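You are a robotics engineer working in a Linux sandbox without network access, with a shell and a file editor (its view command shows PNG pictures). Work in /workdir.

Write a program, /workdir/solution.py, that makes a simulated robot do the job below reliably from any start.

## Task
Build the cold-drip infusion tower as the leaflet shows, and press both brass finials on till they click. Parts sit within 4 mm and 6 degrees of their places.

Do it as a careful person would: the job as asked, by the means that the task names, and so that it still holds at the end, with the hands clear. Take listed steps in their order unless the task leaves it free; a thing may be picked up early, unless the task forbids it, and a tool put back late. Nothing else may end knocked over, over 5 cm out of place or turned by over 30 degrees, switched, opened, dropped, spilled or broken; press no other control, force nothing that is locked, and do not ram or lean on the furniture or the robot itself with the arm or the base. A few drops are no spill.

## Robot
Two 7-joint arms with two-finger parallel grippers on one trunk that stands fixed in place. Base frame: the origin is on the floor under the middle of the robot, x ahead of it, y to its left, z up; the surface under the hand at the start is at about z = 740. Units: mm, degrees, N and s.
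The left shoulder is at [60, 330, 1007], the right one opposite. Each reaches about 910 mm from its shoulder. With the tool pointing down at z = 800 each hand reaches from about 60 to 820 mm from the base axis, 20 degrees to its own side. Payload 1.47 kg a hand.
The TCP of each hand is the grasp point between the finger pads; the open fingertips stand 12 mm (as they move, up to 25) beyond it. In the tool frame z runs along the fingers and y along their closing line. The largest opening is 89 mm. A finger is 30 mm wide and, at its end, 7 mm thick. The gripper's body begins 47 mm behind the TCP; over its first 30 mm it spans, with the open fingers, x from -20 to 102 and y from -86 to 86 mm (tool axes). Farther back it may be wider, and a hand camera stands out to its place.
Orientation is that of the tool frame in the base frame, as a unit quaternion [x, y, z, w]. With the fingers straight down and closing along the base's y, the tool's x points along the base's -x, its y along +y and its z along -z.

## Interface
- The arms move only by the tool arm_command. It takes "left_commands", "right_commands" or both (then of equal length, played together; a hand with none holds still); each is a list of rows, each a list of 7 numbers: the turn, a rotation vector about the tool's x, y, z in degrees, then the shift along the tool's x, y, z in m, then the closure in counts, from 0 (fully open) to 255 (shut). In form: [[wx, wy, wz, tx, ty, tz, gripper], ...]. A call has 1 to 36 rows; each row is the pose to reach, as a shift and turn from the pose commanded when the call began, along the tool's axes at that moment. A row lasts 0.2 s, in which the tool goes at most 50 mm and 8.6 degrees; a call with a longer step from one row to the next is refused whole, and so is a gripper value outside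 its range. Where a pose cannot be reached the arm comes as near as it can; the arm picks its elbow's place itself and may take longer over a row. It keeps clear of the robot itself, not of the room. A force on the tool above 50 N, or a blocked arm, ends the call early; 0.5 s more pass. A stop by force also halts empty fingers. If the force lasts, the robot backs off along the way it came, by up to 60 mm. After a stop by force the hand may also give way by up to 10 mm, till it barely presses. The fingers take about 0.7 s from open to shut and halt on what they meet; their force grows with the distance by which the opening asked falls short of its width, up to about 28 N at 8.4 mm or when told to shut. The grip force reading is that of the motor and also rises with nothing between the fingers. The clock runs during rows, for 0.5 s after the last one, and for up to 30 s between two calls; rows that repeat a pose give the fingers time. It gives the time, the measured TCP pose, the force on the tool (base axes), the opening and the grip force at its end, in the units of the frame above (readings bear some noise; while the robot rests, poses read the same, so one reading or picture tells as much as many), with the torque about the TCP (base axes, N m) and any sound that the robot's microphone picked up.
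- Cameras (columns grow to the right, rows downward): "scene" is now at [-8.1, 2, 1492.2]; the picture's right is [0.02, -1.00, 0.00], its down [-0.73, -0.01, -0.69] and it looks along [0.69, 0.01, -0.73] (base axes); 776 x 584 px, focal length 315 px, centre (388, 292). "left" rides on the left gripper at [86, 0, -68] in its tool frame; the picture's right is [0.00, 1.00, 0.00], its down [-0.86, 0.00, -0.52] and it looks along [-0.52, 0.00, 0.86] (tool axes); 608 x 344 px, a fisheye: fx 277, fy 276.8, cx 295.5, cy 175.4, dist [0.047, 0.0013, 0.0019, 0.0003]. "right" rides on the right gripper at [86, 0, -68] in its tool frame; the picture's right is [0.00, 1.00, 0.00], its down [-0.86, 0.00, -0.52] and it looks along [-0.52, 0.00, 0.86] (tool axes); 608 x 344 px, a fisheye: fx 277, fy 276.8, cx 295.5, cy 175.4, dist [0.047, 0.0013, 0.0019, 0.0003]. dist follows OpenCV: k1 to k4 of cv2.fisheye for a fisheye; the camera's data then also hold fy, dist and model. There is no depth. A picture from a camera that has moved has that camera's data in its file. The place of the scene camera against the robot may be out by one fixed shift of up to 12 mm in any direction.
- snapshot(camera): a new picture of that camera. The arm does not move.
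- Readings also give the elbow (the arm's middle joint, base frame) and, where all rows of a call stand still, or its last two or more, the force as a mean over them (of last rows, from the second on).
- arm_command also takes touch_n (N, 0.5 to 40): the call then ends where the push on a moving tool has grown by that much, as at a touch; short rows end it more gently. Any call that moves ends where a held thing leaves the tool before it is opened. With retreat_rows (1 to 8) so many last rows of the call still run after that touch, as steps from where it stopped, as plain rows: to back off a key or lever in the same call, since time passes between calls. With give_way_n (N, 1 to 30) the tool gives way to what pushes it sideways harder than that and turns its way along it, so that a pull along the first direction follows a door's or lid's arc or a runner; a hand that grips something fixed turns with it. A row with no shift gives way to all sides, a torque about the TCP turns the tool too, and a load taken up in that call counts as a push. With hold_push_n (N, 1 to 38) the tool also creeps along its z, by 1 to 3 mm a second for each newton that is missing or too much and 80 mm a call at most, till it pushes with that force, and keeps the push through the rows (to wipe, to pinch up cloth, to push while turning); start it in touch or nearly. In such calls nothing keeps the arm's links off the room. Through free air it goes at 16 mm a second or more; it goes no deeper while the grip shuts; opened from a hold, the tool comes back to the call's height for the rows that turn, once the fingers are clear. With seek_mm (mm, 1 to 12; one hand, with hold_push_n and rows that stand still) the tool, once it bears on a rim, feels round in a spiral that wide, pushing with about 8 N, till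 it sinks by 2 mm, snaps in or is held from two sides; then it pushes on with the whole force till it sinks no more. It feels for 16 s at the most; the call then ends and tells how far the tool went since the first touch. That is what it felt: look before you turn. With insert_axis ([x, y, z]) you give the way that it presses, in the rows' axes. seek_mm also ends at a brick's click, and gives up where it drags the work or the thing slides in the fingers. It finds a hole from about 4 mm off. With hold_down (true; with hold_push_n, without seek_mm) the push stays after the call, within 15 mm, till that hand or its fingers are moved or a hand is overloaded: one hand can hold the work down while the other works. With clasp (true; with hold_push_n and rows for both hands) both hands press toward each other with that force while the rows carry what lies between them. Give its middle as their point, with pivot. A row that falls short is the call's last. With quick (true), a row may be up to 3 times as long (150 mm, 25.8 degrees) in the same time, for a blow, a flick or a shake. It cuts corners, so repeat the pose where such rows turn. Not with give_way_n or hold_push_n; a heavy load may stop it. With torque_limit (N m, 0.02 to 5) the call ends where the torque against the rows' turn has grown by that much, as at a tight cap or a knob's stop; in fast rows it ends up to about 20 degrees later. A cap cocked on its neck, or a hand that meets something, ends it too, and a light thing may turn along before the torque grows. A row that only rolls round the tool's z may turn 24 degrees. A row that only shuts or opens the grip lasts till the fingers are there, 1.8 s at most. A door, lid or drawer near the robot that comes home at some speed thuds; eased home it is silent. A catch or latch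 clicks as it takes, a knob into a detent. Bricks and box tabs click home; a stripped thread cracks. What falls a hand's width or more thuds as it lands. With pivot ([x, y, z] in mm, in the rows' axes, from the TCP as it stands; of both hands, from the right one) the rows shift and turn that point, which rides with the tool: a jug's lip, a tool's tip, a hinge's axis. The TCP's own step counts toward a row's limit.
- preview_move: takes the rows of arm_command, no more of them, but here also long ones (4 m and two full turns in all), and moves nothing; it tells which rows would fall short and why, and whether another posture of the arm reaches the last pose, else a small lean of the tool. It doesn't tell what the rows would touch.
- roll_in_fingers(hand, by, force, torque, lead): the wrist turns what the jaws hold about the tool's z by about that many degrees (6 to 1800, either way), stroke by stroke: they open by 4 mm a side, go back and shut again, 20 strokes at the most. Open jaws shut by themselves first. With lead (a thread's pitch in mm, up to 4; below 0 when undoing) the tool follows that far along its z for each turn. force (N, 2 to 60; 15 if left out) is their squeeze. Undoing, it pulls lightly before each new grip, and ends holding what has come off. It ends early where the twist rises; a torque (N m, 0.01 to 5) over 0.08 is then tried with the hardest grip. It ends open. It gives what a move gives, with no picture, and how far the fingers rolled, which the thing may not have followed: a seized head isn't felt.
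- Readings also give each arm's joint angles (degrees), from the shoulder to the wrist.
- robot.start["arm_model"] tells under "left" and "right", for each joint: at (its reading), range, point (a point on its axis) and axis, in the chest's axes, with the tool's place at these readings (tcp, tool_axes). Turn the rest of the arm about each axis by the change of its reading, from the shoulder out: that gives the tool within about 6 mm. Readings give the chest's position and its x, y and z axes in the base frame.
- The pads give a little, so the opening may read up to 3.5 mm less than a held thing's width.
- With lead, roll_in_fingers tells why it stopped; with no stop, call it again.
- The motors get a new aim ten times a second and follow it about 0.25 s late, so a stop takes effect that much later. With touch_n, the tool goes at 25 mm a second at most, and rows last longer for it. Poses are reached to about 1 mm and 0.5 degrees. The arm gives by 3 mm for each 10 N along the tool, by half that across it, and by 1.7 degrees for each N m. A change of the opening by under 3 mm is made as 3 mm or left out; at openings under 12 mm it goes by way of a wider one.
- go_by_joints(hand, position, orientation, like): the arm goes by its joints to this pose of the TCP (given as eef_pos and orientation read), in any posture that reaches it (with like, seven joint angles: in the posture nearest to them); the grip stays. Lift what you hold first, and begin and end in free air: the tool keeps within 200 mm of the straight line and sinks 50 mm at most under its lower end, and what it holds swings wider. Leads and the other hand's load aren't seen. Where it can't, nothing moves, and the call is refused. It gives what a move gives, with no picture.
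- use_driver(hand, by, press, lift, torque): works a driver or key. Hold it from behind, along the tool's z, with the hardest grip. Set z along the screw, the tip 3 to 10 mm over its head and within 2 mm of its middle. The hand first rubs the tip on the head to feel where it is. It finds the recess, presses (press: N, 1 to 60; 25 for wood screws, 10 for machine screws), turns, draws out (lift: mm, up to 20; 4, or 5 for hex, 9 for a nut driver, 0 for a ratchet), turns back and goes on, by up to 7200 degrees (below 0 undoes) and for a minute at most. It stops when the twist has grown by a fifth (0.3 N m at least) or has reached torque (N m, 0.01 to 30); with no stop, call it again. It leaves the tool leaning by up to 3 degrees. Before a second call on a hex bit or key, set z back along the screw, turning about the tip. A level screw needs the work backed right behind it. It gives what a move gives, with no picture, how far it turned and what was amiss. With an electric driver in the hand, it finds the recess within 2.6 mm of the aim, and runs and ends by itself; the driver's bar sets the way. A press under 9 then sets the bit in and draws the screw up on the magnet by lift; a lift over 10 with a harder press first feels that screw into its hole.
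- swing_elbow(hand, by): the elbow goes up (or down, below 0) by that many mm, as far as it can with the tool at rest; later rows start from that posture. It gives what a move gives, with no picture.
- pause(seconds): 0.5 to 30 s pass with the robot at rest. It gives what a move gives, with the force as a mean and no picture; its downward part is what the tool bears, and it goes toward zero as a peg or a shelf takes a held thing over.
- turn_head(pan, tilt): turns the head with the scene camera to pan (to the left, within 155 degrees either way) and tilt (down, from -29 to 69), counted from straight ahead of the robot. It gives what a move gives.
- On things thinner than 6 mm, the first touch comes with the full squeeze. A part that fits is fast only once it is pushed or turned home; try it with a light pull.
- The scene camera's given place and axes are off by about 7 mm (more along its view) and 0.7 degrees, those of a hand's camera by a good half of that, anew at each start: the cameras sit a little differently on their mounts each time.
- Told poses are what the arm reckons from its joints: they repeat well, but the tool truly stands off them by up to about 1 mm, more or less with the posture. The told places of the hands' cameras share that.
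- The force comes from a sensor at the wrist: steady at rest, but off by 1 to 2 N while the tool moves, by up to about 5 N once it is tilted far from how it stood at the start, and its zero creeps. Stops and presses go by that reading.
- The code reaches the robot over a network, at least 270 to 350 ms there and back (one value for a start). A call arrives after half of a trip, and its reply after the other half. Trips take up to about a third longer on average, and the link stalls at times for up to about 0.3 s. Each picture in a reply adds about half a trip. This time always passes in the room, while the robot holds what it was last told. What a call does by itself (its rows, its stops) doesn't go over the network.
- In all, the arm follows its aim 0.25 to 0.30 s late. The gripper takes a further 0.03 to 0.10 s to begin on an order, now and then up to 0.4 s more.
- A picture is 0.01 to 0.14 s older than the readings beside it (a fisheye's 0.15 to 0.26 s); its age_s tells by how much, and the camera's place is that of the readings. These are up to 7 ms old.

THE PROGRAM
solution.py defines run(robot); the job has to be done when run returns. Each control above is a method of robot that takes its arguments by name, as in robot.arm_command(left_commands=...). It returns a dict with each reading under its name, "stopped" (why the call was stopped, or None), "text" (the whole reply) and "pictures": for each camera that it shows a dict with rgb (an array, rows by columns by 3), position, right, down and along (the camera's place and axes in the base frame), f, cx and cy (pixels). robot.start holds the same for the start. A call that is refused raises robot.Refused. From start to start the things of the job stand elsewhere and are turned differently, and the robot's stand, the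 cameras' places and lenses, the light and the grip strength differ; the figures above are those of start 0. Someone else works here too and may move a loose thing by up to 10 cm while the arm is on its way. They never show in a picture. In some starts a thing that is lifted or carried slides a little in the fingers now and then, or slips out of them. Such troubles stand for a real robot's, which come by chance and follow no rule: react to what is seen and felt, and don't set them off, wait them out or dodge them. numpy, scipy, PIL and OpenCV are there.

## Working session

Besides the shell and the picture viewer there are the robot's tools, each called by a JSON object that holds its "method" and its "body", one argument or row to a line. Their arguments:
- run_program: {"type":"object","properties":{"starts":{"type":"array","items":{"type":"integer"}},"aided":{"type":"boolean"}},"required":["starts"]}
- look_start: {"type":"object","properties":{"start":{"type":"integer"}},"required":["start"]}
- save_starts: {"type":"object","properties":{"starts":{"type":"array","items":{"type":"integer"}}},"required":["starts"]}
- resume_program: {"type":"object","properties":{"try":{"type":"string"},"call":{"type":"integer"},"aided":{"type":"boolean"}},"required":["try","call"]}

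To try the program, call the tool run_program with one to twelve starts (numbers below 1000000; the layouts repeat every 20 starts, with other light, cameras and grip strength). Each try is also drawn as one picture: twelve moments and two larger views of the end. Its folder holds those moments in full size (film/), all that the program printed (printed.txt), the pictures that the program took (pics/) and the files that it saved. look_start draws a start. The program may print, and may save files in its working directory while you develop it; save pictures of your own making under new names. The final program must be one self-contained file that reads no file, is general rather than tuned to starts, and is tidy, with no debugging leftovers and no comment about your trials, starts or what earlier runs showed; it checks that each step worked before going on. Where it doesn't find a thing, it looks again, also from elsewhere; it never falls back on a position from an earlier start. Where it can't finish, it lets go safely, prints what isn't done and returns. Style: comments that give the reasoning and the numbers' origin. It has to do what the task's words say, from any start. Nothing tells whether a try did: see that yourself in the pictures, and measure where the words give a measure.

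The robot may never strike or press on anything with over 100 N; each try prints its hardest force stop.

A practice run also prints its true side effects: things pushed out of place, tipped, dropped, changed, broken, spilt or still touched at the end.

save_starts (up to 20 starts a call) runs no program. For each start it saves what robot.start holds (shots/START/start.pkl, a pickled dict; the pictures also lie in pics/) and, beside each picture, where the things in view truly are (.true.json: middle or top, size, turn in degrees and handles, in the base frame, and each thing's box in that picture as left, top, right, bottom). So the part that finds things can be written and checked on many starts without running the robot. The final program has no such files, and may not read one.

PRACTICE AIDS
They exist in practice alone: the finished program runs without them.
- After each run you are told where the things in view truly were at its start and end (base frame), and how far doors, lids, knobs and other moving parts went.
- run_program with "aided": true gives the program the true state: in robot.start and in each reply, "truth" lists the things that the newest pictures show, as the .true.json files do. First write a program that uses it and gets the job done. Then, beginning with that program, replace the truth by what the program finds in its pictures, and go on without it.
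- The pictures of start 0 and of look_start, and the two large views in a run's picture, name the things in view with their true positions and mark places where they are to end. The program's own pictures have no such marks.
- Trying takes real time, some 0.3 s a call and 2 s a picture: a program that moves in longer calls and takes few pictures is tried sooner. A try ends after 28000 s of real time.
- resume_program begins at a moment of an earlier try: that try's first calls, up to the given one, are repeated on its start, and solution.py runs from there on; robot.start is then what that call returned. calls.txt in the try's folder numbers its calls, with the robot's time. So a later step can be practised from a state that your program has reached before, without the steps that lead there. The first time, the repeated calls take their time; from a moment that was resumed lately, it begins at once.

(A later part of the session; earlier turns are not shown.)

```bash
cd /workdir && cat src/g_scene.py src/z_dev.py
```

```text
# ------------------------------------------------------------------ the tower and the table

class Seat:
    """Where one part belongs: on these seats' parts, `along` from their middle.

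    `height` is that of its foot above the table, and `entry` the height at which
    it first meets the tower on its way down.
    """

    snug = True

    def __init__(self, shape, height=0.0, entry=0.0, on=(), along=0.0):
        self.shape, self.height, self.depth, self.on, self.along = shape, height, entry - height, on, along
        self.part, self.filled = None, False  # what is in it, and whether anything ever was
        self.checked = False  # whether that has been seen to sit well
        self.unclicked, self.presses = False, 0  # for a finial

    @property
    def pose(self):
        """It goes where the tops of the parts under it truly are: the posts have some play."""
        tops = np.array([seat.part.top for seat in self.on])
        line = tops[0] - tops[1] if len(tops) == 2 else self.on[0].part.pose[:3, 0]
        return (shift([*tops[:, :2].mean(0), TABLE + self.height])
                @ turn(np.degrees(np.arctan2(line[1], line[0])) * Z) @ shift(self.along * X))

    @property
    def pending(self):
        """Whether it needs work. Three hard presses without a click are not bettered by a fourth."""
        return not self.part or self.unclicked and self.presses < 3


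class Spot:
    """A place off the tower to set a part down: the bare table, or a holder at most 20 mm deep."""

    depth, on = 20.0, ()

    def __init__(self, shape, pose):
        self.shape, self.pose = shape, pose
        self.snug = apply(pose, shape.skin)[:, 2].min() > TABLE + 8


def leaflet():
    """The leaflet's eleven steps. A finial rests 2 mm above the shelf until it is pressed."""
    ends = (POST_PITCH, -POST_PITCH)
    base = Seat(BASE)
    flask = Seat(FLASK, 17, 26, [base])
    long_posts = [Seat(LONG_POST, 10, 26, [base], end) for end in ends]
    lower = Seat(SHELF, 148, 175, long_posts)
    chamber = Seat(CHAMBER, 88, 160, [lower])
    strainer = Seat(FILTER, 106, 184, [chamber])
    short_posts = [Seat(SHORT_POST, 160, 175, [lower], end) for end in ends]
    upper = Seat(SHELF, 232, 255, short_posts)
    finials = [Seat(FINIAL, 246, 255, [upper], end) for end in ends]
    reservoir = Seat(RESERVOIR, 196.7, 244, [upper])
    lid = Seat(LID, 279, 286, [reservoir])
    return [base, flask, *long_posts, lower, chamber, strainer, *short_posts, upper, *finials, reservoir, lid]


class Scene:
    """What is believed to be where: the tower, the loose parts, and all else."""

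    def __init__(self):
        self.seats, self.loose = leaflet(), []
        self.clutter, self.wall = np.empty((0, 3)), np.inf
        self.outline = None  # round the parts as they were laid out; within it there is surely table
        self.phantoms = []  # matches from afar that proved false from close by

    @property
    def base(self):
        return self.seats[0].part

    def tower(self):
        return [seat.part for seat in self.seats if seat.part]

    def empty_seats(self):
        return [seat for seat in self.seats if not seat.part]

    def things(self, *but):
        return [thing for thing in self.tower() + self.loose if thing.pose is not None and thing not in but]

    def points(self, *but):
        return np.vstack([self.clutter, *(thing.skin for thing in self.things(*but))])

    def foreseen(self, shape):
        """The scene as it will be when the turn of this kind of part has come."""
        future = copy.copy(self)
        future.seats = leaflet()
        future.seats[0].part = self.base
        for seat in itertools.takewhile(lambda seat: seat.shape is not shape, future.seats[1:]):
            seat.part = Thing(seat.shape, seat.pose)
        future.loose = [part for part in self.loose if any(seat.shape is part.shape for seat in future.empty_seats())]
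        return future

    def spots(self, part, poses=None):
        """Ways to set a part down at the roomiest places on the table: a list for each place."""
        poses = poses or part.shape.resting_poses()[bool(part.shape.racked)::3]
        places = np.mgrid[340:720:20, -360:380:20].reshape(2, -1).T
        room = cKDTree(self.points(part)[:, :2]).query(places)[0] - part.shape.size
        inside = [cv2.pointPolygonTest(self.outline, place.tolist(), True) for place in places]
        room = np.minimum(room, np.add(inside, 50))
        while room.max() > 20:
            place = places[room.argmax()]
            room[norm(places - place) < 80] = 0
            yield [Spot(part.shape, shift([*place, 0]) @ pose) for pose in poses]

    def move_tower(self, pose):
        """Puts the base at this pose; all that stands on it goes along."""
        move = pose @ inverse(self.base.pose)
        for thing in self.tower():
            thing.pose = move @ thing.pose

    def find_base(self, sweeps):
        """Finds the base. The first time, when it is bare, it serves to calibrate each camera."""
        views = sum(sweeps, [])
        for _, base in Volume(views).candidates(BASE, [], 5, astray=False):
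            shares = []
            for own in sweeps:
                if not self.base:
                    own[0].camera.correction = np.eye(4)
                for reach in (10, 4):
                    share = fit(base, own, [0, 0, 8, 10, 10, 0], reach=reach, calibrate=not self.base)
                shares.append(share)
            print("  base", shares, dev_err(base))  # dev
            if min(shares) > (0.3 if self.base else 0.5):
                break
        else:
            raise Trouble("the tower's base is not to be seen")
        if self.base:
            # Its two ends are alike, so the nearer heading is kept.
            self.move_tower(base.pose @ turn(180 * Z * (base.pose[:3, 0] @ self.base.pose[:3, 0] < 0)))
            self.follow_base(views)
        else:
            self.seats[0].part = base

    def follow_base(self, views):
        """The base is not fixed to the table, and may be nudged."""
        base = Thing(BASE, self.base.pose)
        share = fit(base, views, [0, 0, 1, 1.5, 1.5, 0], self.things(self.base), reach=3)
        print("   base", round(share, 2), dev_err(base))  # dev
        if share > 0.5:
            self.move_tower(base.pose)

    def measure_seat(self, seat, view):
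        """Measures the parts that carry a seat."""
        self.follow_base([view])
        for under in seat.on:
            part = Thing(under.shape, under.part.pose)
            spread = [0, 0, 1, 1.5, 1.5, 0] if part.shape.flat else [0.5, 0.5, 0, 1, 1, 0]
            share = fit(part, [view], spread, self.things(under.part), frame=shift(part.pose[:3, 3]), reach=4)
            print("   on", part.shape.name, round(share, 2), dev_err(part))  # dev
            if share < CHANCE:
                raise Trouble(f"the {part.shape.name} does not show where it stood")
            # Seen through a held glass it shows poorly; then the earlier measure is the better one.
            if share > 0.8 * plain(part):
                under.part.pose = part.pose

    def sits(self, seat, views):
        """Whether the pictures show the seat's part within the task's 4 mm and 6 degrees of it."""
        part = Thing(seat.shape, seat.pose)
        share = fit(part, views, [2, 2, 2, 1.5, 1.5, 1.5], self.things(seat.part), reach=4)
        print("   set", seat.shape.name, round(share, 2), np.concatenate(difference(seat.pose, part.pose)), dev_err(part))  # dev
        if seat.checked:
            return share > 0.6 * plain(part)  # it only has to be there still
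        off = (part.centre - seat.part.centre) * [1, 1, 0.6]  # from above, heights are measured worse
        return share > 0.8 * plain(part) and norm(off) < 4 and part.lean < 6

    def check_tower(self, views):
        """Finds which of the parts that were put on the tower are there."""
        shown = set()
        for seat, following in zip(self.seats[1:], [*self.seats[2:], None]):
            if seat.filled:
                seat.part = seat.part or Thing(seat.shape, seat.pose)
                # The flask and the filter sit too deep to leave, and show little once they are built in.
                if seat.shape in (FLASK, FILTER) and following.filled or self.sits(seat, views):
                    shown.add(seat)
        for seat in reversed(self.seats[1:]):
            seat.checked = seat in shown
            if seat.checked:
                shown.update(seat.on)  # what carries it must be there too
            else:
                seat.part = None

    def find_parts(self, views):
        """Finds a loose part for each empty seat. The plainest come first, and rule out false matches."""
        def doubted(belief, thing):
            return belief / 2 ** sum(thing.shape is ghost.shape and thing.overlaps(ghost) for ghost in self.phantoms)

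        volume, self.loose = Volume(views), []
        for shape in (SHELF, LONG_POST, SHORT_POST, LID, FINIAL, FILTER, CHAMBER, RESERVOIR, FLASK):
            found, searches = [], [False, True]
            for _ in range(sum(seat.shape is shape for seat in self.empty_seats())):
                found = [pair for pair in found if not any(map(pair[1].overlaps, self.things()))]
                # The odd poses are tried only where no plain one matches well.
                while searches and max((belief for belief, _ in found), default=0) < (0.15 if shape.glassy else 0.27):
                    found += [(doubted(*pair), pair[1]) for pair in search(shape, volume, self.things(), 16, searches.pop(0))]
                self.loose += [thing for _, thing in sorted(found, key=lambda pair: -pair[0])[:1]]
                print("  survey", shape.name, [round(float(b), 2) for b in sorted([b for b, _ in found])[::-1][:3]], searches, dev_err(self.loose[-1]))  # dev

    def update(self, sweeps):
        """Brings all up to date from each hand's sweep of pictures over the table."""
        views = sum(sweeps, [])
        self.loose = []
        self.find_base(sweeps)
        self.check_tower(views)
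        self.find_parts(views)
        if self.outline is None:
            self.outline = cv2.convexHull(np.float32([thing.centre[:2] for thing in self.things()]))
        pairs = [(a, b) for sweep in sweeps for a, b in itertools.pairwise(sweep) if norm(a.eye - b.eye) < 90]
        self.clutter = find_clutter(pairs, views, self.things())
        self.wall = find_wall([view for view in views if view.eye[1] > 200]) - 4


# ---- development harness (not part of the final file)
import pickle as _pk, traceback as _tb, time as _tm
class _Log:
    def __init__(s, robot):
        s._r = robot; s.start = robot.start; s.Refused = robot.Refused; s.calls = []; s.truth = {}
    def __getattr__(s, name):
        def call(**kw):
            try:
                out = getattr(s._r, name)(**kw)
            except s._r.Refused as e:
                s.calls.append((name, kw, 'REFUSED ' + str(e))); print('  [refused]', name, e); raise
            o = dict(out); o['pictures'] = {c: {k: v for k, v in p.items() if k != 'rgb'} for c, p in out.get('pictures', {}).items()}
            s.calls.append((name, kw, o)); _DEV['n'] = len(s.calls)
            for t in out.get('truth') or []: _DEV['truth'].append(dict(t, n=len(s.calls)))
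            return out
        return call
_DEV = {'n': 0, 'truth': []}
_print = print; _out = open('dev.txt', 'w', buffering=1)
def print(*a, **k):
    _print(*a, **k, file=_out)
    if str(a[0]).startswith(('Trouble', 'Not done', 'The tower', 'Traceback', 'calls')): _print(*a, **k)
_NAMES = {'base': 'tower base', 'finial': 'brass finial'}
def dev_err(th):
    """estimate minus truth (newest picture that shows such a thing near)"""
    if th.pose is None: return 'LOST'
    c = [t for t in _DEV['truth'] if t['name'] == _NAMES.get(th.shape.name, th.shape.name)]
    if not c: return ''
    near = [t for t in c if norm(th.centre - t['centre']) < 30]
    t = max(near, key=lambda t: t['n']) if near else min(c, key=lambda t: norm(th.centre - t['centre']))
    s = f"err{(th.centre - t['centre']).round(1)} lean {th.lean:.1f}/{t['tilt']}"
    if th.shape.flat: s += f" dyaw {(np.degrees(np.arctan2(th.pose[1, 0], th.pose[0, 0])) - t['yaw'] + 90) % 180 - 90:.1f}"
    return s + ('' if t['n'] >= _DEV['n'] - 1 else ' (old)')
def dev_text(arm):
    return [l for l in arm.reading['text'].split('\n') if not l.startswith(('left_', 'right_', 'chest', 'head', 'clock', 'stops so', 'left joints', 'right joints')) and 'changed by as much' not in l]
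def dev_tip(b, arm, seat):
    return ''
import os as _os
class _P(_pk.Pickler):
    def persistent_id(s, o):
        if isinstance(o, _Log): return 'robot'
        if isinstance(o, (Shape, type)):
            for k, v in globals().items():
                if v is o and (isinstance(o, Shape) or o.__module__ == Shape.__module__): return k
class _U(_pk.Unpickler):
    def persistent_load(s, k): return s.robot if k == 'robot' else globals()[k]
def dev_checkpoint(b, sure):
    keep = [a.reading for a in b.arms]
    for a in b.arms: a.reading = None
    _P(open(f'ck_{_DEV["n"] + _DEV.get("base", 0):04d}.pkl', 'wb')).dump((b, sure))
    for a, r in zip(b.arms, keep): a.reading = r
_run = run
def run(robot):
    np.set_printoptions(precision=1, suppress=True, linewidth=200)
    log = _Log(robot); t = _tm.process_time()
    try:
        if robot.start['clock'] > 1:
            f = open('/workdir/resume.txt').read().strip(); u = _U(open(f, 'rb')); u.robot = log; b, sure = u.load()
            _DEV['base'] = int(f[-8:-4])
            for a in b.arms: a.reading = robot.start
            if sure:
                real = b.survey
                def once(): del b.survey
                b.survey = once; ck = dev_checkpoint
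                globals()['dev_checkpoint'] = lambda b, s: ck(b, s) if 'survey' not in b.__dict__ else 0
            if 'experiment' in globals(): experiment(b)
            else: b.build(); b.finish()
        else:
            _run(log)
    except Exception:
        print(_tb.format_exc())
    finally:
        st = {k: v for k, v in robot.start.items() if k != 'pictures'}
        _pk.dump((st, log.calls), open('log.pkl', 'wb'))
        print('calls', len(log.calls), 'cpu', round(_tm.process_time() - t))
```

```bash
cd /workdir && cat src/h_job.py
```

```text
# ------------------------------------------------------------------ the job

# Costs of plans: an easy one has a deep grip and room to spare; beyond the tight
# one the fingers would pass within a millimetre or two of something.
EASY, TIGHT = 200, 300
MOST_TROUBLES = 12
MOST_TROUBLES = 6  # dev


def survey_poses(side):
    """Tool poses that look over the table from above all that stands on it.

    The first two and the last three are 80 mm apart, for stereo. They face many ways,
    which is what shows how the camera sits.
    """
    return [tool_pose([400, 70 * side, 1090], -170 * side, -12), tool_pose([400, -10 * side, 1090], -170 * side, -12),
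            tool_pose([560, 60 * side, 1080], -90 * side, 10), tool_pose([520, 120 * side, 1080], 50 * side),
            *(tool_pose([x, y * side, 1070], 0, 30) for x, y in ((560, 220), (560, 300), (480, 300)))]


def rest_posture(arm):
    """Out of the other arm's way, and clear of the tower."""
    return arm.solve(tool_pose([310, 330 * SIDE[arm.name], 1140], 0, 15)[None])[0][0]


def pick_chain(tool):
    """Tool poses to look from, to grasp at, and to lift to: out of any holder."""
    return [tool @ shift(-BACK_OFF * Z), tool, shift(45 * Z) @ tool]


def place_chain(seat, spin, grip):
    """Tool poses to look from, to enter from, to let go at, and to draw back to."""
    tool = seat.pose @ turn(spin * Z) @ inverse(grip)
    over = shift((seat.depth + 5) * Z) @ tool
    # From a little way back the part does not hide its seat from the camera.
    return [shift(18 * Z + 30 * unit(np.cross(tool[:3, 1], Z))) @ over, over, tool, tool @ shift(-BACK_OFF * Z)]


def plan_place(room, seat, hold, grip):
    """The best cost, spin about the part's own axis, and first posture for a part held like this."""
    spins = (0, 180) if seat.shape.flat else range(0, 360, 15)
    chains = np.array([place_chain(seat, spin, grip) for spin in spins])
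    postures, costs = rate_moves(room, chains, hold.release)
    return costs.min(), spins[costs.argmin()], postures[costs.argmin()]


Plan = namedtuple("Plan", "cost arm part angles posture goal")


def plan_pick(room, goal, part):
    """The best plan for this room's arm to bring a part to a seat or a spot."""
    hold, angles = hold_for(part), grasp_angles(part)
    grasps = np.array([hold.grasp(part.pose, *pair) for pair in angles])
    postures, costs = rate_moves(room, np.array([pick_chain(part.pose @ grasp) for grasp in grasps]), hold.approach)
    spheres = hand_spheres(hold.approach)
    costs[(part.shape.depth(apply(grasps, spheres[:, :3])) + spheres[:, 3]).max(1) > 0] = np.inf
    placing = {}
    for k in np.flatnonzero(np.isfinite(costs)):
        yaw, tilt = angles[k]
        key = (yaw if part.shape.flat else 0, tilt)
        if key not in placing:
            # With the camera far under the hand, it sees the seat too flatly and comes near the tower.
            blind = tilt < -45 and isinstance(goal, Seat)
            placing[key] = np.inf if blind else plan_place(room, goal, hold, inverse(grasps[k]))[0]
        # Upright hands grip and see best.
        lean = sum(angle((pose @ grasps[k])[:3, 2], -Z) for pose in (part.pose, goal.pose)) + (20 if tilt < 0 else 0)
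        costs[k] += placing[key] + 0.4 * lean + 20 * hold.shallowness(grasps[k])
    return Plan(costs.min(), room.arm, part, angles[costs.argmin()], postures[costs.argmin()], goal)


class Builder:
    # Where to try next when a part will not go in, in mm along and across the camera's
    # sight. The chamfers catch about 2 mm, and the pictures tell least along the sight.
    NUDGES = [(0, 0), (0, 0), (2, 0), (-2, 0), (0, 2), (0, -2), (3.5, 0), (-3.5, 0)]

    def __init__(self, robot):
        self.robot, self.scene = robot, Scene()
        self.arms = [Arm(robot, name) for name in SIDE]
        self.cameras = {name: Camera() for name in SIDE}
        self.surveys = 0
        self.origin = None  # the spot from which the held part was taken
        self.foreseen = []  # the finials whose later way has been thought through

    # ---- looking and moving

    def other(self, arm):
        return self.arms[arm is self.arms[0]]

    def room(self, arm):
        other = self.other(arm)
        return Room(arm, other, other.joints, self.scene.points(arm.load), self.scene.wall)

    def planned_room(self, arm, scene, part):
        """The room for handling a part, once the other arm rests."""
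        other = self.other(arm)
        return Room(arm, other, rest_posture(other), scene.points(part), scene.wall)

    def look(self, arm):
        if arm.load:
            arm.load.pose = arm.pose @ arm.grip
        picture = self.robot.snapshot(camera=arm.name)["pictures"][arm.name]
        return View(picture, self.cameras[arm.name], arm.pose, arm.width)

    def travel(self, arm, joints, pose=None):
        """Goes through free air to a posture, with whatever the hand holds."""
        spheres = hand_spheres(arm.width)
        if arm.load:
            load = apply(arm.grip, arm.load.shape.skin[thin_out(arm.load.shape.skin, 10)])
            spheres = np.vstack([spheres, np.column_stack([load, np.full(len(load), 2)])])
        arm.doubts.append(joints)
        *stops, _ = self.room(arm).route(joints, spheres)
        for stop in stops:
            arm.swing(stop)
        arm.swing(joints, pose)
        arm.doubts.pop()

    def rest(self, arm):
        if abs(arm.joints - rest_posture(arm)).max() > 5:
            self.travel(arm, rest_posture(arm))

    def sweep(self, arm):
        """Pictures of the table from this hand; each new survey takes them from other places."""
        top = self.scene.points()[:, 2].max(initial=0) if self.scene.base else 0
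        aside = 45 * turn(137 * self.surveys * Z)[:3, 0] * (self.surveys > 0)
        views = []
        self.rest(self.other(arm))
        for pose in survey_poses(SIDE[arm.name]):
            pose = shift(aside + np.clip(top - 1010, 0, 40) * Z) @ pose
            posture, reached = arm.solve(pose[None])
            if reached[0] and self.room(arm).arm_gaps(posture)[0] > 5:
                self.travel(arm, posture[0], pose)
                views.append(self.look(arm))
        learn_cast(views)
        return views

    def survey(self):
        for arm in self.arms:
            if arm.closure:
                self.rest(arm)
                arm.set_width(89)
        sweeps = [self.sweep(arm) for arm in self.arms]
        self.surveys += 1
        self.scene.update(sweeps)

    # ---- taking a part

    def best_plan(self, scene, goal, parts):
        plans = [plan_pick(self.planned_room(arm, scene, part), goal, part) for part in parts for arm in self.arms]
        return min(plans, key=lambda plan: plan.cost)

    def detour(self, scene, direct):
        """A plan that sets the part down where its way in this scene is easier; else the direct one."""
        part, best = direct.part, (direct.cost, direct)
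        before = part.pose
        for spots in itertools.islice(self.scene.spots(part), 8):
            for spot in spots:
                part.pose = spot.pose
                onward = self.best_plan(scene, direct.goal, [part]).cost
                part.pose = before
                if onward < best[0] - 20:
                    # The harder of the two ways counts, and a little more for there being two.
                    plan = self.best_plan(self.scene, spot, [part])
                    best = min(best, (max(onward, plan.cost) + 20, plan), key=lambda pair: pair[0])
            if best[0] < EASY:
                break
        print("SPOT", direct.cost, best[0], best[1].goal.pose[:3, 2:].T)  # dev
        return best[1]

    def plan_ahead(self):
        """A plan to move a finial that the tower would shut in, if there is one."""
        future = self.scene.foreseen(FINIAL)
        for part in future.loose:
            if part.shape is FINIAL and len(self.foreseen) < 2 and part not in self.foreseen:
                self.foreseen.append(part)
                plan = self.best_plan(future, future.empty_seats()[0], [part])
                plan = self.detour(future, plan) if plan.cost > EASY else plan
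                if isinstance(plan.goal, Spot):
                    return plan
        return None

    def plan(self, seat):
        parts = [part for part in self.scene.loose if part.shape is seat.shape and part.pose is not None]
        if not parts:
            raise Trouble(f"no {seat.shape.name} is to be seen")
        plan = self.best_plan(self.scene, seat, parts)
        if plan.cost > TIGHT:
            plan = self.detour(self.scene, plan)
        if not np.isfinite(plan.cost):
            self.scene.phantoms.append(Thing(seat.shape, plan.part.pose))
            raise Trouble(f"no grasp brings the {seat.shape.name} to its place")
        return plan

    def pick(self, plan):
        """Picks up the plan's part; False if it lies elsewhere than was thought, so that a new plan is needed."""
        _, arm, part, angles, posture, _ = plan
        print("PICK", part.shape.name, arm.name, np.round(plan.cost), np.round(angles), posture.round(), "call", _DEV["n"])  # dev
        hold, before = hold_for(part), Thing(part.shape, part.pose)
        tool = part.pose @ hold.grasp(part.pose, *angles)
        self.rest(self.other(arm))
        arm.set_width(hold.approach)
        self.travel(arm, posture, pick_chain(tool)[0])
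        share = locate(part, self.look(arm), self.scene.things(part))
        print("   look", round(share, 2), "moved", part.centre - before.centre, part.astray, dev_err(part))  # dev
        if share < 0.8 * plain(part):
            self.scene.phantoms.append(before)
            raise Trouble(f"the {part.shape.name} is not where it was seen")
        spin, move = difference(tool, part.pose @ hold.grasp(part.pose, *angles))
        return norm(move) < 6 and norm(spin) < 10 and self.grasp(arm, part, angles)

    def grasp(self, arm, part, angles):
        """Goes in from where the hand has looked, and lifts the part; False if it has been moved."""
        hold, start = hold_for(part), arm.pose
        arm.doubts.append(arm.joints)
        touched = arm.line(part.pose @ hold.grasp(part.pose, *angles), step=5, touch_n=5)
        seen = Thing(part.shape, part.pose)
        spread = np.minimum(resting_spread(part), [2, 2, 2, 1.5, 1.5, 1.5])
        share = fit(seen, [self.look(arm)], spread, self.scene.things(part), reach=6)
        print("   near", round(share, 2), "moved", seen.centre - part.centre, dev_err(seen), touched)  # dev
        if touched or share < 0.7 * plain(part):
            arm.line(start)
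            if touched:
                raise Trouble(f"something is in the way of the {part.shape.name}")
            return False
        part.pose = seen.pose
        tool = part.pose @ hold.grasp(part.pose, *angles)
        if norm(tool[:3, 3] - arm.pose[:3, 3]) > 2:
            arm.line(tool, step=2, touch_n=5)
        arm.set_width(0)
        print("   grip", arm.width, np.concatenate(difference(tool, arm.pose)))  # dev
        if abs(arm.width - hold.width) > 4:
            arm.set_width(hold.approach)
            arm.line(start)
            raise Trouble(f"the fingers did not close on the {part.shape.name}")
        arm.doubts.pop()
        # The jaws centre the part between them and square it to their pads.
        grip = inverse(arm.pose) @ part.pose
        pivot = apply(grip, hold.height * Z)[0]
        square = turn(np.degrees(np.cross(grip[:3, 2], grip[:3, 2] * [1, 0, 1])))
        arm.load, arm.hold, arm.pulled = part, hold, unit(-arm.pose[2, :3] * [1, 0, 1])
        arm.grip = shift(pivot * [1, 0, 1]) @ square @ shift(-pivot) @ grip
        self.origin = None if part.astray else Spot(part.shape, part.pose)
        arm.line(pick_chain(arm.pose)[2], step=10)
        return True

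    # ---- setting it down

    def measure_load(self, arm):
        """Finds how the part sits in the fingers; returns the picture, and how well it showed there."""
        view, part = self.look(arm), arm.load
        pads = arm.pose @ shift(apply(arm.grip, arm.hold.height * Z)[0] * [1, 0, 1])
        before = dev_err(part)  # dev
        share = find_slide(part, view, pads, arm.pulled)
        print("   held", round(share, 2), np.concatenate(difference(pads, part.pose @ inverse(arm.grip) @ inverse(view.tool) @ pads)), "before", before, "after", dev_err(part))  # dev
        arm.grip = inverse(arm.pose) @ part.pose
        return view, share

    def hover(self, arm, seat):
        """Brings the part near its seat and measures both; returns the spin with which it goes in."""
        for _ in range(4):
            cost, spin, posture = plan_place(self.room(arm), seat, arm.hold, arm.grip)
            print("PLACE", np.round(cost), spin, posture.round(), "call", _DEV["n"])  # dev
            if not np.isfinite(cost):
                break
            self.travel(arm, posture, place_chain(seat, spin, arm.grip)[0])
            view, share = self.measure_load(arm)
            if seat.on:
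                if share < CHANCE:
                    raise Trouble(f"it does not show how the {seat.shape.name} sits in the fingers")
                self.scene.measure_seat(seat, view)
            turned, move = difference(arm.pose, place_chain(seat, spin, arm.grip)[0])
            if norm(turned) < 5 and norm(move) < 12:
                return spin
        raise Trouble(f"the {seat.shape.name} can't be brought to its place as it is held")

    def lower(self, arm, seat):
        """Lowers the part by feel till it rests on its seat, trying round about if it is caught."""
        allowed = min(seat.depth / 2, 8)  # a part that is caught on the rim stands twice as high
        for nudge in self.NUDGES:
            spin = self.hover(arm, seat)
            _, over, seated, _ = place_chain(seat, spin, arm.grip)
            sight = unit(np.cross(Z, seated[:3, 1]))
            nudged = shift(nudge[0] * sight + nudge[1] * seated[:3, 1])
            arm.line(nudged @ over, step=10)
            print("   over", nudge, (arm.pose @ arm.grip - nudged @ over @ arm.grip)[:3, 3], dev_tip(self, arm, seat))  # dev
            # Slowly where it enters and where it lands, since a stop takes a quarter second.
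            heights = [seat.depth + 5]
            while heights[-1] > -5:
                slow = not 6 < heights[-1] < seat.depth - 3
                heights.append(heights[-1] - (1.3 if slow else min(4.5, heights[-1] - 5)))
            touched = arm.command([shift(height * Z) @ nudged @ seated for height in heights[1:]], touch_n=5)
            short = arm.pose[2, 3] - seated[2, 3]
            print("   down", round(short, 1), touched, arm.read("force"), arm.width, dev_text(arm))  # dev
            if not seat.snug:
                return
            if short > allowed or not touched:
                # It may have slid in the fingers and be home all the same.
                self.measure_load(arm)
                short = arm.load.pose[2, 3] - seat.pose[2, 3]
                print("   short", round(short, 1))  # dev
            if short < allowed and angle((arm.pose @ arm.grip)[:3, 2], seat.pose[:3, 2]) < 5:
                return
            arm.line(shift((over[2, 3] - arm.pose[2, 3] + 15) * Z) @ arm.pose, step=5)
        arm.doubts.append(arm.joints)
        raise Trouble(f"the {seat.shape.name} does not go into its place")

    def place(self, arm, seat):
        part, clicks = arm.load, arm.clicks
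        self.lower(arm, seat)
        part.pose, part.astray, arm.load = seat.pose, False, None
        if seat.on:
            self.scene.loose.remove(part)
            seat.part, seat.filled = part, True
            seat.unclicked, seat.presses = part.shape is FINIAL and arm.clicks == clicks, 0
        arm.set_width(arm.hold.release)
        if part.lean > 45:
            self.robot.pause(seconds=2)  # the fingers, barely open, keep it from rolling away
        arm.line(arm.pose @ shift(-BACK_OFF * Z))
        if not seat.on:
            locate(part, self.look(arm), self.scene.things(part))
            print("   put", part.centre - apply(seat.pose, part.shape.centre)[0], dev_err(part))  # dev
            return
        seat.checked = self.scene.sits(seat, [self.look(arm)])
        if not seat.checked:
            raise Trouble(f"the {part.shape.name} does not seem to sit in its place")

    def press(self, seat):
        """Presses a finial down with the shut fingertips until it clicks."""
        finial = seat.part

        def tool(yaw, tilt):
            # A hand that has to lean to reach so far presses with the lower edge of its tips.
            return tool_pose(finial.top, yaw, tilt) @ shift([15 * (tilt > 0), 0, -fingertip(0)])

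        angles = np.array(list(itertools.product(range(0, 360, 15), range(0, 61, 15))))
        chains = np.array([[shift(40 * Z) @ tool(*pair), tool(*pair)] for pair in angles])
        plans = []
        for arm in self.arms:
            postures, costs = rate_moves(self.planned_room(arm, self.scene, finial), chains, 60)
            k = np.argmin(costs + angles[:, 1])
            plans.append((costs[k] + angles[k, 1], angles[k], postures[k], arm))
        cost, pair, posture, arm = min(plans, key=lambda plan: plan[0])
        print("PRESS", arm.name, np.round(cost), pair, posture.round(), "call", _DEV["n"])  # dev
        if not np.isfinite(cost):
            raise Trouble("no hand reaches the top of the finial")
        self.rest(self.other(arm))
        arm.set_width(60)  # to see between the fingers
        self.travel(arm, posture, shift(40 * Z) @ tool(*pair))
        view = self.look(arm)
        self.scene.measure_seat(seat, view)
        finial.pose = seat.pose
        share = fit(finial, [view], [0, 0, 0, 1, 1, 0.5], self.scene.things(finial), reach=4)
        print("   finial", round(share, 2), dev_err(finial))  # dev
        if share < 0.6 * plain(finial):
            raise Trouble("the finial is not on its pin")
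        arm.set_width(0)
        arm.line(shift(6 * Z) @ tool(*pair), step=10)
        idle, clicks = arm.read("force")[2], arm.clicks
        arm.line(shift(-6 * Z) @ tool(*pair), step=1, touch_n=3)
        start, pushed = arm.pose, np.zeros(3)
        seat.presses += 1
        try:
            for _ in range(25):
                force, drift = arm.read("force")[2] - idle, (arm.pose - start)[:3, 3]
                print("   push", round(force, 1), drift, dev_text(arm))  # dev
                # Push fits take 45 N at most; the finial has only 2 mm to go.
                if arm.clicks > clicks or force > 45 or norm(drift) > 6:
                    break
                # The arm gives by 3 mm or more for 10 N, and sideways too, which would tip the tower.
                step = -drift * [1, 1, 0] - np.clip(0.3 * (48 - force), 1, 4) * Z
                arm.command([shift(step) @ arm.pose] * 3)
                pushed += step
        finally:
            seat.unclicked = arm.clicks == clicks
            arm.line(shift(-pushed * (not arm.reading["stopped"])) @ arm.pose, step=5)
            arm.line(shift(40 * Z) @ arm.pose)
        if seat.unclicked:
            arm.doubts.append(posture)
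            raise Trouble("the finial did not click")

    # ---- all of it

    def let_go(self):
        """Sets down what a hand holds: where it came from, on a free spot, or just as it hangs in the fingers."""
        for arm in self.arms:
            if arm.load:
                room, part = self.room(arm), arm.load
                hanging = tool_pose([0, 0, 0], 0) @ arm.grip
                lowest = min(apply(hanging, part.shape.skin)[:, 2].min(), -fingertip(arm.width))
                spots = itertools.chain([self.origin] if self.origin else [], *self.scene.spots(part),
                                        *self.scene.spots(part, [shift((TABLE - lowest) * Z) @ hanging]))
                spot = next((spot for spot in spots if plan_place(room, spot, arm.hold, arm.grip)[0] < TIGHT), None)
                self.origin = None  # it gets one attempt only
                if not spot:
                    raise Trouble(f"there is nowhere to set the {part.shape.name} down")
                self.place(arm, spot)

    def work_on(self, seat):
        """Takes one step towards getting this seat done."""
        if seat.part:
            self.press(seat)
        else:
            # The posts are the first parts to stand in the hands' way.
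            plan = seat.shape is LONG_POST and self.plan_ahead() or self.plan(seat)
            if self.pick(plan):
                self.place(plan.arm, plan.goal)

    def build(self):
        """Works through the leaflet. After any trouble it frees its hands and surveys anew."""
        troubles, sure = 0, False
        for _ in range(60):  # fifteen steps do if all goes well
            dev_checkpoint(self, sure)  # dev
            try:
                if not sure:
                    self.let_go()
                    self.survey()
                    sure = True
                seat = next((seat for seat in self.scene.seats if seat.pending), None)
                if seat is None:
                    return
                self.work_on(seat)
                for arm in self.arms:
                    arm.doubts.clear()
            except Trouble as trouble:
                print(f"Trouble: {trouble}.")
                troubles, sure = troubles + 1, False
                if troubles == MOST_TROUBLES:
                    return

    def finish(self):
        """Leaves the hands empty and clear, and tells what isn't done."""
        for step in (self.let_go, *(lambda arm=arm: self.rest(arm) for arm in self.arms)):
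            try:
                step()
            except Trouble as trouble:
                print(f"Trouble: {trouble}.")
        missing = [seat.shape.name + (" (not clicked)" if seat.part else "") for seat in self.scene.seats
                   if not seat.part or seat.unclicked]
        print("Not done: " + ", ".join(missing) + "." if missing else "The tower is built.")


def run(robot):
    builder = Builder(robot)
    builder.build()
    builder.finish()
```

```bash
cd /workdir && cat dev.py ck.py moves.py ed.py mk.sh; ls runs/023_start76 | head -50
```

```text
import pickle,sys,time,glob,json,os
exec(''.join(open(f).read() for f in sorted(glob.glob('src/[a-y]_*.py'))))
dev_err=dev_text=dev_tip=dev_checkpoint=lambda *a:''; _DEV={'n':0}
from geo import save,plane
np.set_printoptions(precision=2,suppress=True,linewidth=200)
NAMES={'tower base':BASE,'ring shelf':SHELF,'long post':LONG_POST,'short post':SHORT_POST,'brass finial':FINIAL,'catch flask':FLASK,'infusion chamber':CHAMBER,'drip reservoir':RESERVOIR,'steel filter':FILTER,'wooden lid':LID}
def tthing(t):
    sh=NAMES[t['name']]; R=turn(t['yaw']*Z)
    if t['tilt']>30: R=upright_along(np.array([np.sin(np.radians(t['tilt']))*np.cos(np.radians(t['yaw']-90)),np.sin(np.radians(t['tilt']))*np.sin(np.radians(t['yaw']-90)),np.cos(np.radians(t['tilt']))]))
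    T=shift(t['centre'])@R@shift(-sh.centre)
    if t['tilt']<3: T[2,3]=t['foot_top_z'][0]
    return Thing(sh,T)
def truth(s):
    from tools_truth import things
    return [tthing(t) for t in things(s%20) if t['name'] in NAMES]
def loadrun(d,cams=None):
    st,calls=pickle.load(open(d+'/log.pkl','rb')); cams=cams or {h:Camera() for h in SIDE}; last=dict(st); V=[]; files=iter(sorted(glob.glob(d+'/pics/*.png'))[-max(1,sum(n=='snapshot' for n,_,_ in calls)):])
    for i,(n,kw,o) in enumerate(calls):
        if isinstance(o,str): continue
        if n!='snapshot': last=o; continue
        h=kw['camera']; f=next(files)
        if h=='scene': continue
        p=dict(o['pictures'][h]); p['rgb']=cv2.imread(f)[...,::-1].copy()
        T=shift(last[h+'_eef_pos']); T[:3,:3]=Rotation.from_quat(last[h+'_orientation']).as_matrix()
        v=View(p,cams[h],T,last[h+"_width"]); v.width=last[h+"_width"]; v.hand=h; v.n=i+1; v.truth=o.get('truth'); V.append(v)
    return V,cams
def oldview(f,cam,width=89):
    h,p=list(pickle.load(open(f,'rb'))['pictures'].items())[0]
    C=shift(p['position']); C[:3,:3]=np.column_stack([p['right'],p['down'],p['along']])
    M=shift([86.5,0,-68]); M[:3,:3]=np.column_stack([[0,1,0],[-.8558,0,-.5173],[-.5173,0,.8558]])
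    v=View(p,cam,C@inverse(M),width); v.hand=h; return v
def draw(v,things,k=1,crop=None,others=(),gamma=.75):
    im=(255*(v.picture['rgb']/255.)**gamma).astype('u1'); x0=y0=0
    if crop:
        c=v.project(things[0].centre[None])[0]; r=crop if crop>1 else int(things[0].shape.size*290/norm(things[0].centre-v.eye))+6
        x0,y0=int(c[0])-r,int(c[1])-r; im=cv2.warpAffine(im,np.array([[1.,0,-x0],[0,1,-y0]]),(2*r,2*r))
        if k>20: k=k/(2*r)
    im=cv2.resize(im,None,fx=k,fy=k,interpolation=cv2.INTER_CUBIC)
    if not crop:
        for c in cv2.findContours(v.clear,cv2.RETR_LIST,cv2.CHAIN_APPROX_SIMPLE)[0]: cv2.polylines(im,[(c*k).astype('i4')],True,(0,0,255))
    for t in things:
        p,tn=v.model_edges(t,[o for o in [*things,*others] if o is not t])
        if not len(p): continue
        P=apply(t.pose,p); w=v.find_edges(P,tn@t.pose[:3,:3].T,1)[2]
        for u,ww in zip((v.project(P)-[x0,y0]+.5)*k-.5,w): cv2.circle(im,tuple(int(round(a)) for a in u),1 if k>2.5 else 0,(0,255,0) if ww>.4 else (255,0,255),-1)
    return im
def calrun(d):
    """views of a run with calibrated cameras"""
    V,cams=loadrun(d); f=d+'/cal.pkl'
    if os.path.exists(f):
        for h,(c,k) in pickle.load(open(f,'rb')).items(): cams[h].correction=c; cams[h].cast=k
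        return V,cams
    own={h:[v for v in V[:14] if v.hand==h] for h in SIDE}
    for o in own.values(): learn_cast(o)
    base=search(BASE,Volume(V[:14]),[],3)[0][1]
    for o in own.values(): fit(base,o,[0,0,5,10,10,0],reach=6,calibrate=True)
    pickle.dump({h:(c.correction,c.cast) for h,c in cams.items()},open(f,'wb'))
    return V,cams
def vtruth(v,shape=None):
    return [tthing(t) for t in v.truth if t['name'] in NAMES and shape in (None,NAMES[t['name']])]
def sheet(ims,cols,name='v/a.png'):
    h=max(i.shape[0] for i in ims); w=max(i.shape[1] for i in ims)
    ims=[cv2.copyMakeBorder(i,0,h-i.shape[0],0,w-i.shape[1],0) for i in ims]
    ims+= [ims[0]*0]*(-len(ims)%cols)
    cv2.imwrite(name,np.vstack([np.hstack(ims[i:i+cols]) for i in range(0,len(ims),cols)])[...,::-1])
exec(open('dev.py').read())
class R:
    Refused=Exception
def loadck(d,n):
    st,calls=pickle.load(open(d+'/log.pkl','rb')); r=R(); r.start=st
    class U(pickle.Unpickler):
        def persistent_load(s,k): return r if k=='robot' else globals()[k]
    b,sure=U(open(f'{d}/ck_{n:04d}.pkl','rb')).load()
    last=[o for nm,kw,o in calls[:n] if nm!='snapshot' and not isinstance(o,str)][-1]
    for a in b.arms: a.reading=last
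    return b
import pickle,sys,numpy as np
for d in sys.argv[1:]:
    st,calls=pickle.load(open(d+'/log.pkl','rb')); print('==',d)
    known={}
    for t in st.get('truth') or []: known.setdefault(t['name'],[]).append(t)
    last=st
    for i,(n,kw,o) in enumerate(calls):
        if isinstance(o,str): print(i+1,o); continue
        if n!='snapshot': last=o
        ev=[l for l in o['text'].split('\n') if l.startswith('heard') or 'left the tool' in l or 'limit' in l]
        if ev: print(i+1,n,ev,[np.round(last[h+'_eef_pos']) for h in ('left','right')])
        for t in o.get('truth') or []:
            L=known.setdefault(t['name'],[]); c=np.array(t['centre'])
            hand=min(np.linalg.norm(c-last[h+'_eef_pos']) for h in ('left','right'))
            if not L or min(np.linalg.norm(c-k['centre']) for k in L)>2.5:
                if hand>90 and i>30: print('  ',i+1,t['name'],t['centre'],t['tilt'],t['yaw'],'hand',round(hand))
                L.append(t)
def sub(f,a,b,n=1):
    s=open(f).read(); assert s.count(a)>=1,(f,a); open(f,'w').write(s.replace(a,b) if n==0 else s.replace(a,b,n))
def between(f,a,b,new):
    s=open(f).read(); i=s.index(a); j=s.index(b,i) if b else len(s); open(f,'w').write(s[:i]+new+s[j:])
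#!/bin/bash
# mk.sh -> dev build ; mk.sh final -> clean build
cd /workdir
if [ "$1" = final ]; then cat src/[a-y]_*.py | grep -v '# dev$' | cat -s > solution.py
else cat src/[a-z]_*.py > solution.py; fi
python3 -m py_compile solution.py && wc -l solution.py
calls.txt
ck_0000.pkl
ck_0044.pkl
ck_0062.pkl
ck_0078.pkl
ck_0094.pkl
ck_0110.pkl
ck_0126.pkl
ck_0142.pkl
ck_0158.pkl
ck_0162.pkl
ck_0178.pkl
ck_0195.pkl
ck_0212.pkl
ck_0225.pkl
ck_0261.pkl
ck_0308.pkl
ck_0312.pkl
ck_0329.pkl
ck_0333.pkl
ck_0368.pkl
ck_0400.pkl
ck_0433.pkl
ck_0437.pkl
ck_0440.pkl
dev.txt
film
film.png
log.pkl
pics
printed.txt
solution.py
```

```bash
cd /workdir && grep -n "" runs/023_start76/dev.txt | cut -c1-200 | awk 'NR>=95' | head -120
```

```text
95:   base 0.62 err[ 0.2 -1.1  0. ] lean 0.0/0 dyaw 0.1
96:   on infusion chamber 0.64 err[-0.8  0.2 -0. ] lean 0.3/0
97:   over (0, 0) [ 0.3 -0.6  0.2] 
98:   down 1.3 True [ 0.3 -0.2  0.7] 13.5 []
99:   set steel filter 0.52 [ 2.1  1.7 -0.  -1.7  2.7  1.5] err[-2.   0.5  1.4] lean 2.7/0
100:PICK short post right 42.0 [60  0] [ 34.  50.  10.  58.  -8.  72. -17.] call 142
101:   look 0.63 moved [-0.3 -1.4 -0. ] False err[ 0.4 -1.7  0.5] lean 0.3/0
102:   near 0.56 moved [-0.2 -0.4  0. ] err[ 0.2 -2.   0.5] lean 1.1/0 False
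103:   grip 21.6 [-0.4 -1.2 -0.   1.3 -0.2 -1.5]
104:PLACE 16.0 345 [ 26.  -5.  10. 116.   1.  71.  -7.] call 150
105:   held 0.76 [ 1.   0.2 -0.   1.   0.6 -1.2] before err[-0.9 -1.5 -0.3] lean 0.1/1 after err[ 0.1 -1.   0.9] lean 1.0/1
106:   base 0.58 err[ 0.7 -0.7  0. ] lean 0.0/0 dyaw 0.3
107:   on ring shelf 0.59 err[-0.8 -0.8  0. ] lean 0.0/0 dyaw 0.5
108:   over (0, 0) [-0.1 -1.4 -0.5] 
109:   down 1.0 True [0.3 0.2 0.8] 21.6 []
110:   set short post 0.69 [ 0.4 -0.1 -0.   0.3  0.2  0.7] err[ 0.4 -0.8  1.2] lean 0.4/0
111:PICK short post left 93.0 [ 60 -30] [-3. 34. 10. 89. 23. 73. 56.] call 158
112:   look 0.61 moved [ 1.2 -1.3  1.9] True err[ 1.2 -1.2  2.4] lean 1.3/0
113:PICK short post left 67.0 [165   0] [ 10.  22.  10. 103.  -6.  56.  76.] call 162
114:   look 0.67 moved [-1.6 -1.   0. ] True err[-0.5 -2.2  2.4] lean 1.6/0
115:   near 0.64 moved [ 1.2  0.7 -0.1] err[ 0.7 -1.5  2.3] lean 1.5/0 False
116:   grip 21.6 [-0.4 -3.   0.2  0.3 -0.7 -0.5]
117:PLACE 16.0 150 [ 46. -10.  10. 120.   2.  73.   7.] call 170
118:   held 0.44 [-1.3 -1.2  0.   0.3 -0.2 -1. ] before err[-0.3  0.7  1.4] lean 0.2/2 after err[-0.4  0.6  2.4] lean 1.9/2
119:   base 0.66 err[-0.8 -1.3  0. ] lean 0.0/0 dyaw -0.3
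120:   on ring shelf 0.51 err[-0.4  0.2  0. ] lean 0.0/0 dyaw 0.9
121:   over (0, 0) [ 0.9 -0.3  0.1] 
122:   down 3.1 True [ 0.6 -0.4  0.8] 21.6 []
123:   set short post 0.67 [-0.1 -0.5  0.  -0.3 -0.1  1.2] err[-2.1  0.6  0.7] lean 0.5/0
124:PICK ring shelf right 119.0 [15 15] [  50.   35.   10.   95.   12.   52. -100.] call 178
125:   look 0.6 moved [ 2.  -1.6  0. ] False err[ 1.9 -0.7  0. ] lean 0.0/0 dyaw -0.3
126:   near 0.34 moved [-0.3  0.4  0. ] err[ 1.6 -0.4  0. ] lean 0.0/0 dyaw -0.9 False
127:   grip 75.3 [ 0.3  0.2 -0.5 -0.8 -0.4 -0.4]
128:PLACE 19.0 0 [ 38. -26.  10. 133.  -5.  60.  37.] call 187
129:    route right 2 short [0.0, 0.0] ends [ 1.6 21. ] tried 11
130:   held 0.63 [ 0.2  0.4 -0.8  2.2  0.7 -1.6] before err[-1.9 -0.5 -0.1] lean 0.2/0 dyaw -0.5 after err[-0.1 -0.7  2. ] lean 0.6/0 dyaw 0.4
131:   base 0.83 err[ 0.7 -0.5  0. ] lean 0.0/0 dyaw -0.5
132:   on short post 0.64 err[ 1.  -0.4 -0.5] lean 0.5/0
133:   on short post 0.52 err[-0.9  0.5 -0.5] lean 1.2/0
134:   over (0, 0) [ 0.5  0.2 -0. ] 
135:   down 2.5 True [0.4 0.3 1.1] 75.3 []
136:   set ring shelf 0.72 [-0.5 -0.4  0.2  0.2  0.1  1.4] err[ 0.1 -0.8  1.4] lean 0.6/0 dyaw -0.1
137:PICK finial right 121.0 [-0. 90.] [  8.  -3.  10. 147.   2.  35. -23.] call 195
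138:    route right 2 short [0.0, 0.0] ends [25. 25.] tried 13
139:   look 0.76 moved [-1.  -0.8 -0.3] False err[-0.4 -0.6 -0.4] lean 88.2/89
140:   near 0.73 moved [-0.8 -0.8  0.4] err[-1.2 -1.3  0. ] lean 88.9/89 False
141:   grip 22.8 [ 0.  -0.1  0.   0.3  0.  -0.9]
142:PLACE 54.0 135 [  -4.   34.   10.   91.   62.  118. -130.] call 204
143:    route right 2 short [0.0, 0.0] ends [25. 25.] tried 36
144:   held 0.71 [ 0.  -1.4  0.   0.7 -0.1 -0.3] before err[ 0.1  0.  -1.3] lean 0.1/1 after err[ 0.4 -0.4 -0.5] lean 1.3/1
145:   base 0.96 err[ 0.7 -1.3  0. ] lean 0.0/0 dyaw -0.7
146:   on ring shelf 0.76 err[-0.1 -1.2  0. ] lean 0.0/0 dyaw -0.4
147:   over (0, 0) [-1.  -1.1 -0. ] 
148:   down -0.9 True [0.3 0.  1.7] 22.8 []
149:   set finial 0.79 [0.4 0.  0.  0.4 0.8 0. ] err[ 1.3 -0.1  0.6] lean 0.4/0
150:PRESS left 15.0 [315   0] [36. 11. 10. 84. -2. 85.  1.] call 212
151:   base 0.77 err[-0.5 -0.5  0. ] lean 0.0/0 dyaw -0.2
152:   on ring shelf 0.77 err[-2.5 -0.1  0. ] lean 0.0/0 dyaw -0.5
153:   finial 0.67 err[-1.6  0.6  0.4] lean 0.0/0
154:   push 0.3 [0. 0. 0.] []
155:   push 5.2 [-0.1  0.1 -0.1] []
156:   push 10.3 [ 0.7 -1.  -0.2] []
157:   push 15.7 [ 0.3  0.  -0.5] []
158:   push 18.8 [-0.2 -0.6 -1.5] ['heard: snap']
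159:SPOT inf inf [[  0.    0.    1. ]
160: [306.6 -38.3 986. ]]
161:Trouble: no grasp brings the finial to its place.
162:    route left 2 short [0.0, 0.8] ends [25.  13.6] tried 33
163:  base [np.float64(0.47907378813511), np.float64(0.4567831589888263)] err[-0.2 -1.2 -0. ] lean 0.0/0 dyaw 0.2
164:   base 0.65 err[-0.3 -0.6 -0. ] lean 0.0/0 dyaw -0.1
165:   set long post 0.72 [ 0.1 -0.1  0.1  0.   0.1  2. ] err[ 0.4 -0.   1.5] lean 0.2/0
166:   set long post 0.77 [-0.3  0.3  0.  -0.3  0.4  1.5] err[-0.1  0.6  1. ] lean 0.4/0
167:   set ring shelf 0.54 [ 0.2  0.1  0.2  1.6 -0.3  1. ] err[-0.1 -0.7  1. ] lean 0.2/0 dyaw -0.5
168:   set infusion chamber 0.45 [ 0.8  0.3  0.1 -0.1 -0.3  1.2] err[0.2 1.  1.2] lean 0.8/0
169:   set short post 0.65 [ 0.5 -0.2  0.1 -0.8 -1.8  1.7] err[ 0.  -0.4  1.2] lean 0.5/0
170:   set short post 0.51 [ 0.3 -0.  -0.   0.5 -0.8  1.6] err[-0.5 -0.   1.1] lean 0.3/0
171:   set ring shelf 0.64 [-0.  -0.1 -0.5  1.   0.2  1.3] err[-0.   0.1  1.3] lean 0.1/0 dyaw -0.4
172:   set finial 0.6 [ 0.4 -0.5  0.1  2.2 -0.3  0.2] err[ 0.7 -0.4  1.7] lean 0.7/0
173:  survey wooden lid [0.51, 0.22, 0.2] [True] err[ 0.9 -0.1  0.7] lean 0.1/0
174:  survey finial [0.2, 0.17, 0.16] [] err[ 126.5 -421.   -19.5] lean 0.0/89 (old)
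175:  survey drip reservoir [0.13, 0.08, 0.08] [] err[1.  0.  0.7] lean 0.2/0
176:PICK finial right 134.0 [285   0] [-41.  29.  10. 100.  -6.  51.  46.] call 258
177:   look 0.39 moved [-78.3   2.2  33.4] True err[  48.2 -418.8   13.9] lean 8.4/89 (old)
178:SPOT inf inf [[  0.    0.    1. ]
179: [306.7 -38.4 986. ]]
180:Trouble: no grasp brings the finial to its place.
181:  base [np.float64(0.5013185959394244), np.float64(0.4500623770873776)] err[-0.5 -0.6 -0. ] lean 0.0/0 dyaw -0.2
182:   base 0.7 err[-0.7 -0.4 -0. ] lean 0.0/0 dyaw -0.2
183:   set long post 0.7 [-0.2 -0.1  0.  -0.1 -0.2  1.5] err[0.1 0.2 1. ] lean 0.2/0
184:   set long post 0.89 [ 0.6 -0.7  0.   0.2  1.   1.7] err[-1.4  0.1  1.2] lean 0.9/0
185:   set ring shelf 0.48 [ 0.4  0.1  0.2  1.4 -0.2  1.1] err[-0.7 -0.5  1.1] lean 0.4/0 dyaw -0.5
186:   set infusion chamber 0.36 [ 1.5 -0.9 -0.   1.9  0.7  1.6] err[0.8 1.5 1.5] lean 1.7/0
187:   set short post 0.63 [ 0.3 -0.2 -0.9 -0.5 -2.1  1.7] err[-0.1 -0.4  1.2] lean 0.4/0
188:   set short post 0.52 [-0.   0.   0.   1.3 -1.   2.4] err[0.  0.2 1.9] lean 0.0/0
189:   set ring shelf 0.58 [ 0.4 -0.1 -0.2  1.   0.4  1.4] err[-0.5  0.4  1.4] lean 0.4/0 dyaw -0.2
190:   set finial 0.53 [-0.2 -0.4 -0.1  2.2 -0.3  0.3] err[ 0.3 -0.1  1.8] lean 0.4/0
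191:  survey wooden lid [0.5, 0.2, 0.18] [True] err[ 1.1 -1.2  0.6] lean 0.2/0
192:  survey finial [0.17, 0.17, 0.17] [] err[ 0.7 -0.   0.2] lean 88.8/89
193:  survey drip reservoir [0.26, 0.06, 0.06] [True] err[ 0.5 -0.1  0.7] lean 0.3/0
194:SPOT inf 171.9493125619851 [[ -0.8  -0.6   0. ]
195: [412.6 190.6 751.1]]
196:PICK finial right 152.0 [180. -85.] [11. 33. 10. 96. -6. 47. -9.] call 292
197:   look 0.59 moved [-1.6 -1.5 -0.6] False err[-0.9 -1.6 -0.4] lean 87.0/89
198:   near 0.58 moved [-0.5  0.2  0.5] err[-1.4 -1.4  0.1] lean 88.4/89 False
199:   grip 22.8 [ 0.  -1.5  0.3  0.6  1.7 -0.5]
200:PLACE 25.0 0 [ 49.  31.  10. 103.  -8.  45.  23.] call 299
201:    route right 2 short [0.0, 0.0] ends [16.7 25. ] tried 21
202:   held 0.59 [ 0.1 -0.6 -0.4  0.5 -0.3 -1.3] before err[-0.6 -1.1 -0.8] lean 89.3/89 after err[-0.5 -0.5  0.5] lean 88.6/89
203:   over (0, 0) [-0.8 -0.6 -0.3] 
204:   down 0.9 True [0.4 0.2 0.7] 22.8 []
205:   put [ 1.1  1.5 -0.6] err[ 0.1 -0.5 -0.3] lean 86.6/89
206:PICK finial left 143.0 [-0. 85.] [  15.   -5.   10.  149.   -1.   36. -112.] call 308
207:   look 0.84 moved [ 0.7  4.1 -0.3] False err[ 0.8  3.6 -0.5] lean 87.4/89
208:PICK finial left 149.0 [-0. 90.] [  13.   -4.   10.  148.    5.   38. -120.] call 312
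209:   look 0.85 moved [ 0.4 -0.5 -0.2] False err[ 1.2  3.1 -0.8] lean 87.7/89
210:   near 0.78 moved [0.9 1.3 0.2] err[ 2.1  4.4 -0.6] lean 89.0/89 False
211:   grip 22.8 [ 0.2  1.3 -0.4  1.5 -0.1 -0.4]
212:PLACE 50.0 15 [ 88.   8.  10. 128. -77. 106. 138.] call 319
213:  [refused] go_by_joints it found no way there; nothing moved
214:   held 0.55 [-0.  -1.1  0.2  0.8  0.8 -0.4] before err[ 0.2 -0.6 -3.5] lean 0.2/2 after err[-0.1 -1.5 -2.6] lean 1.3/2
```

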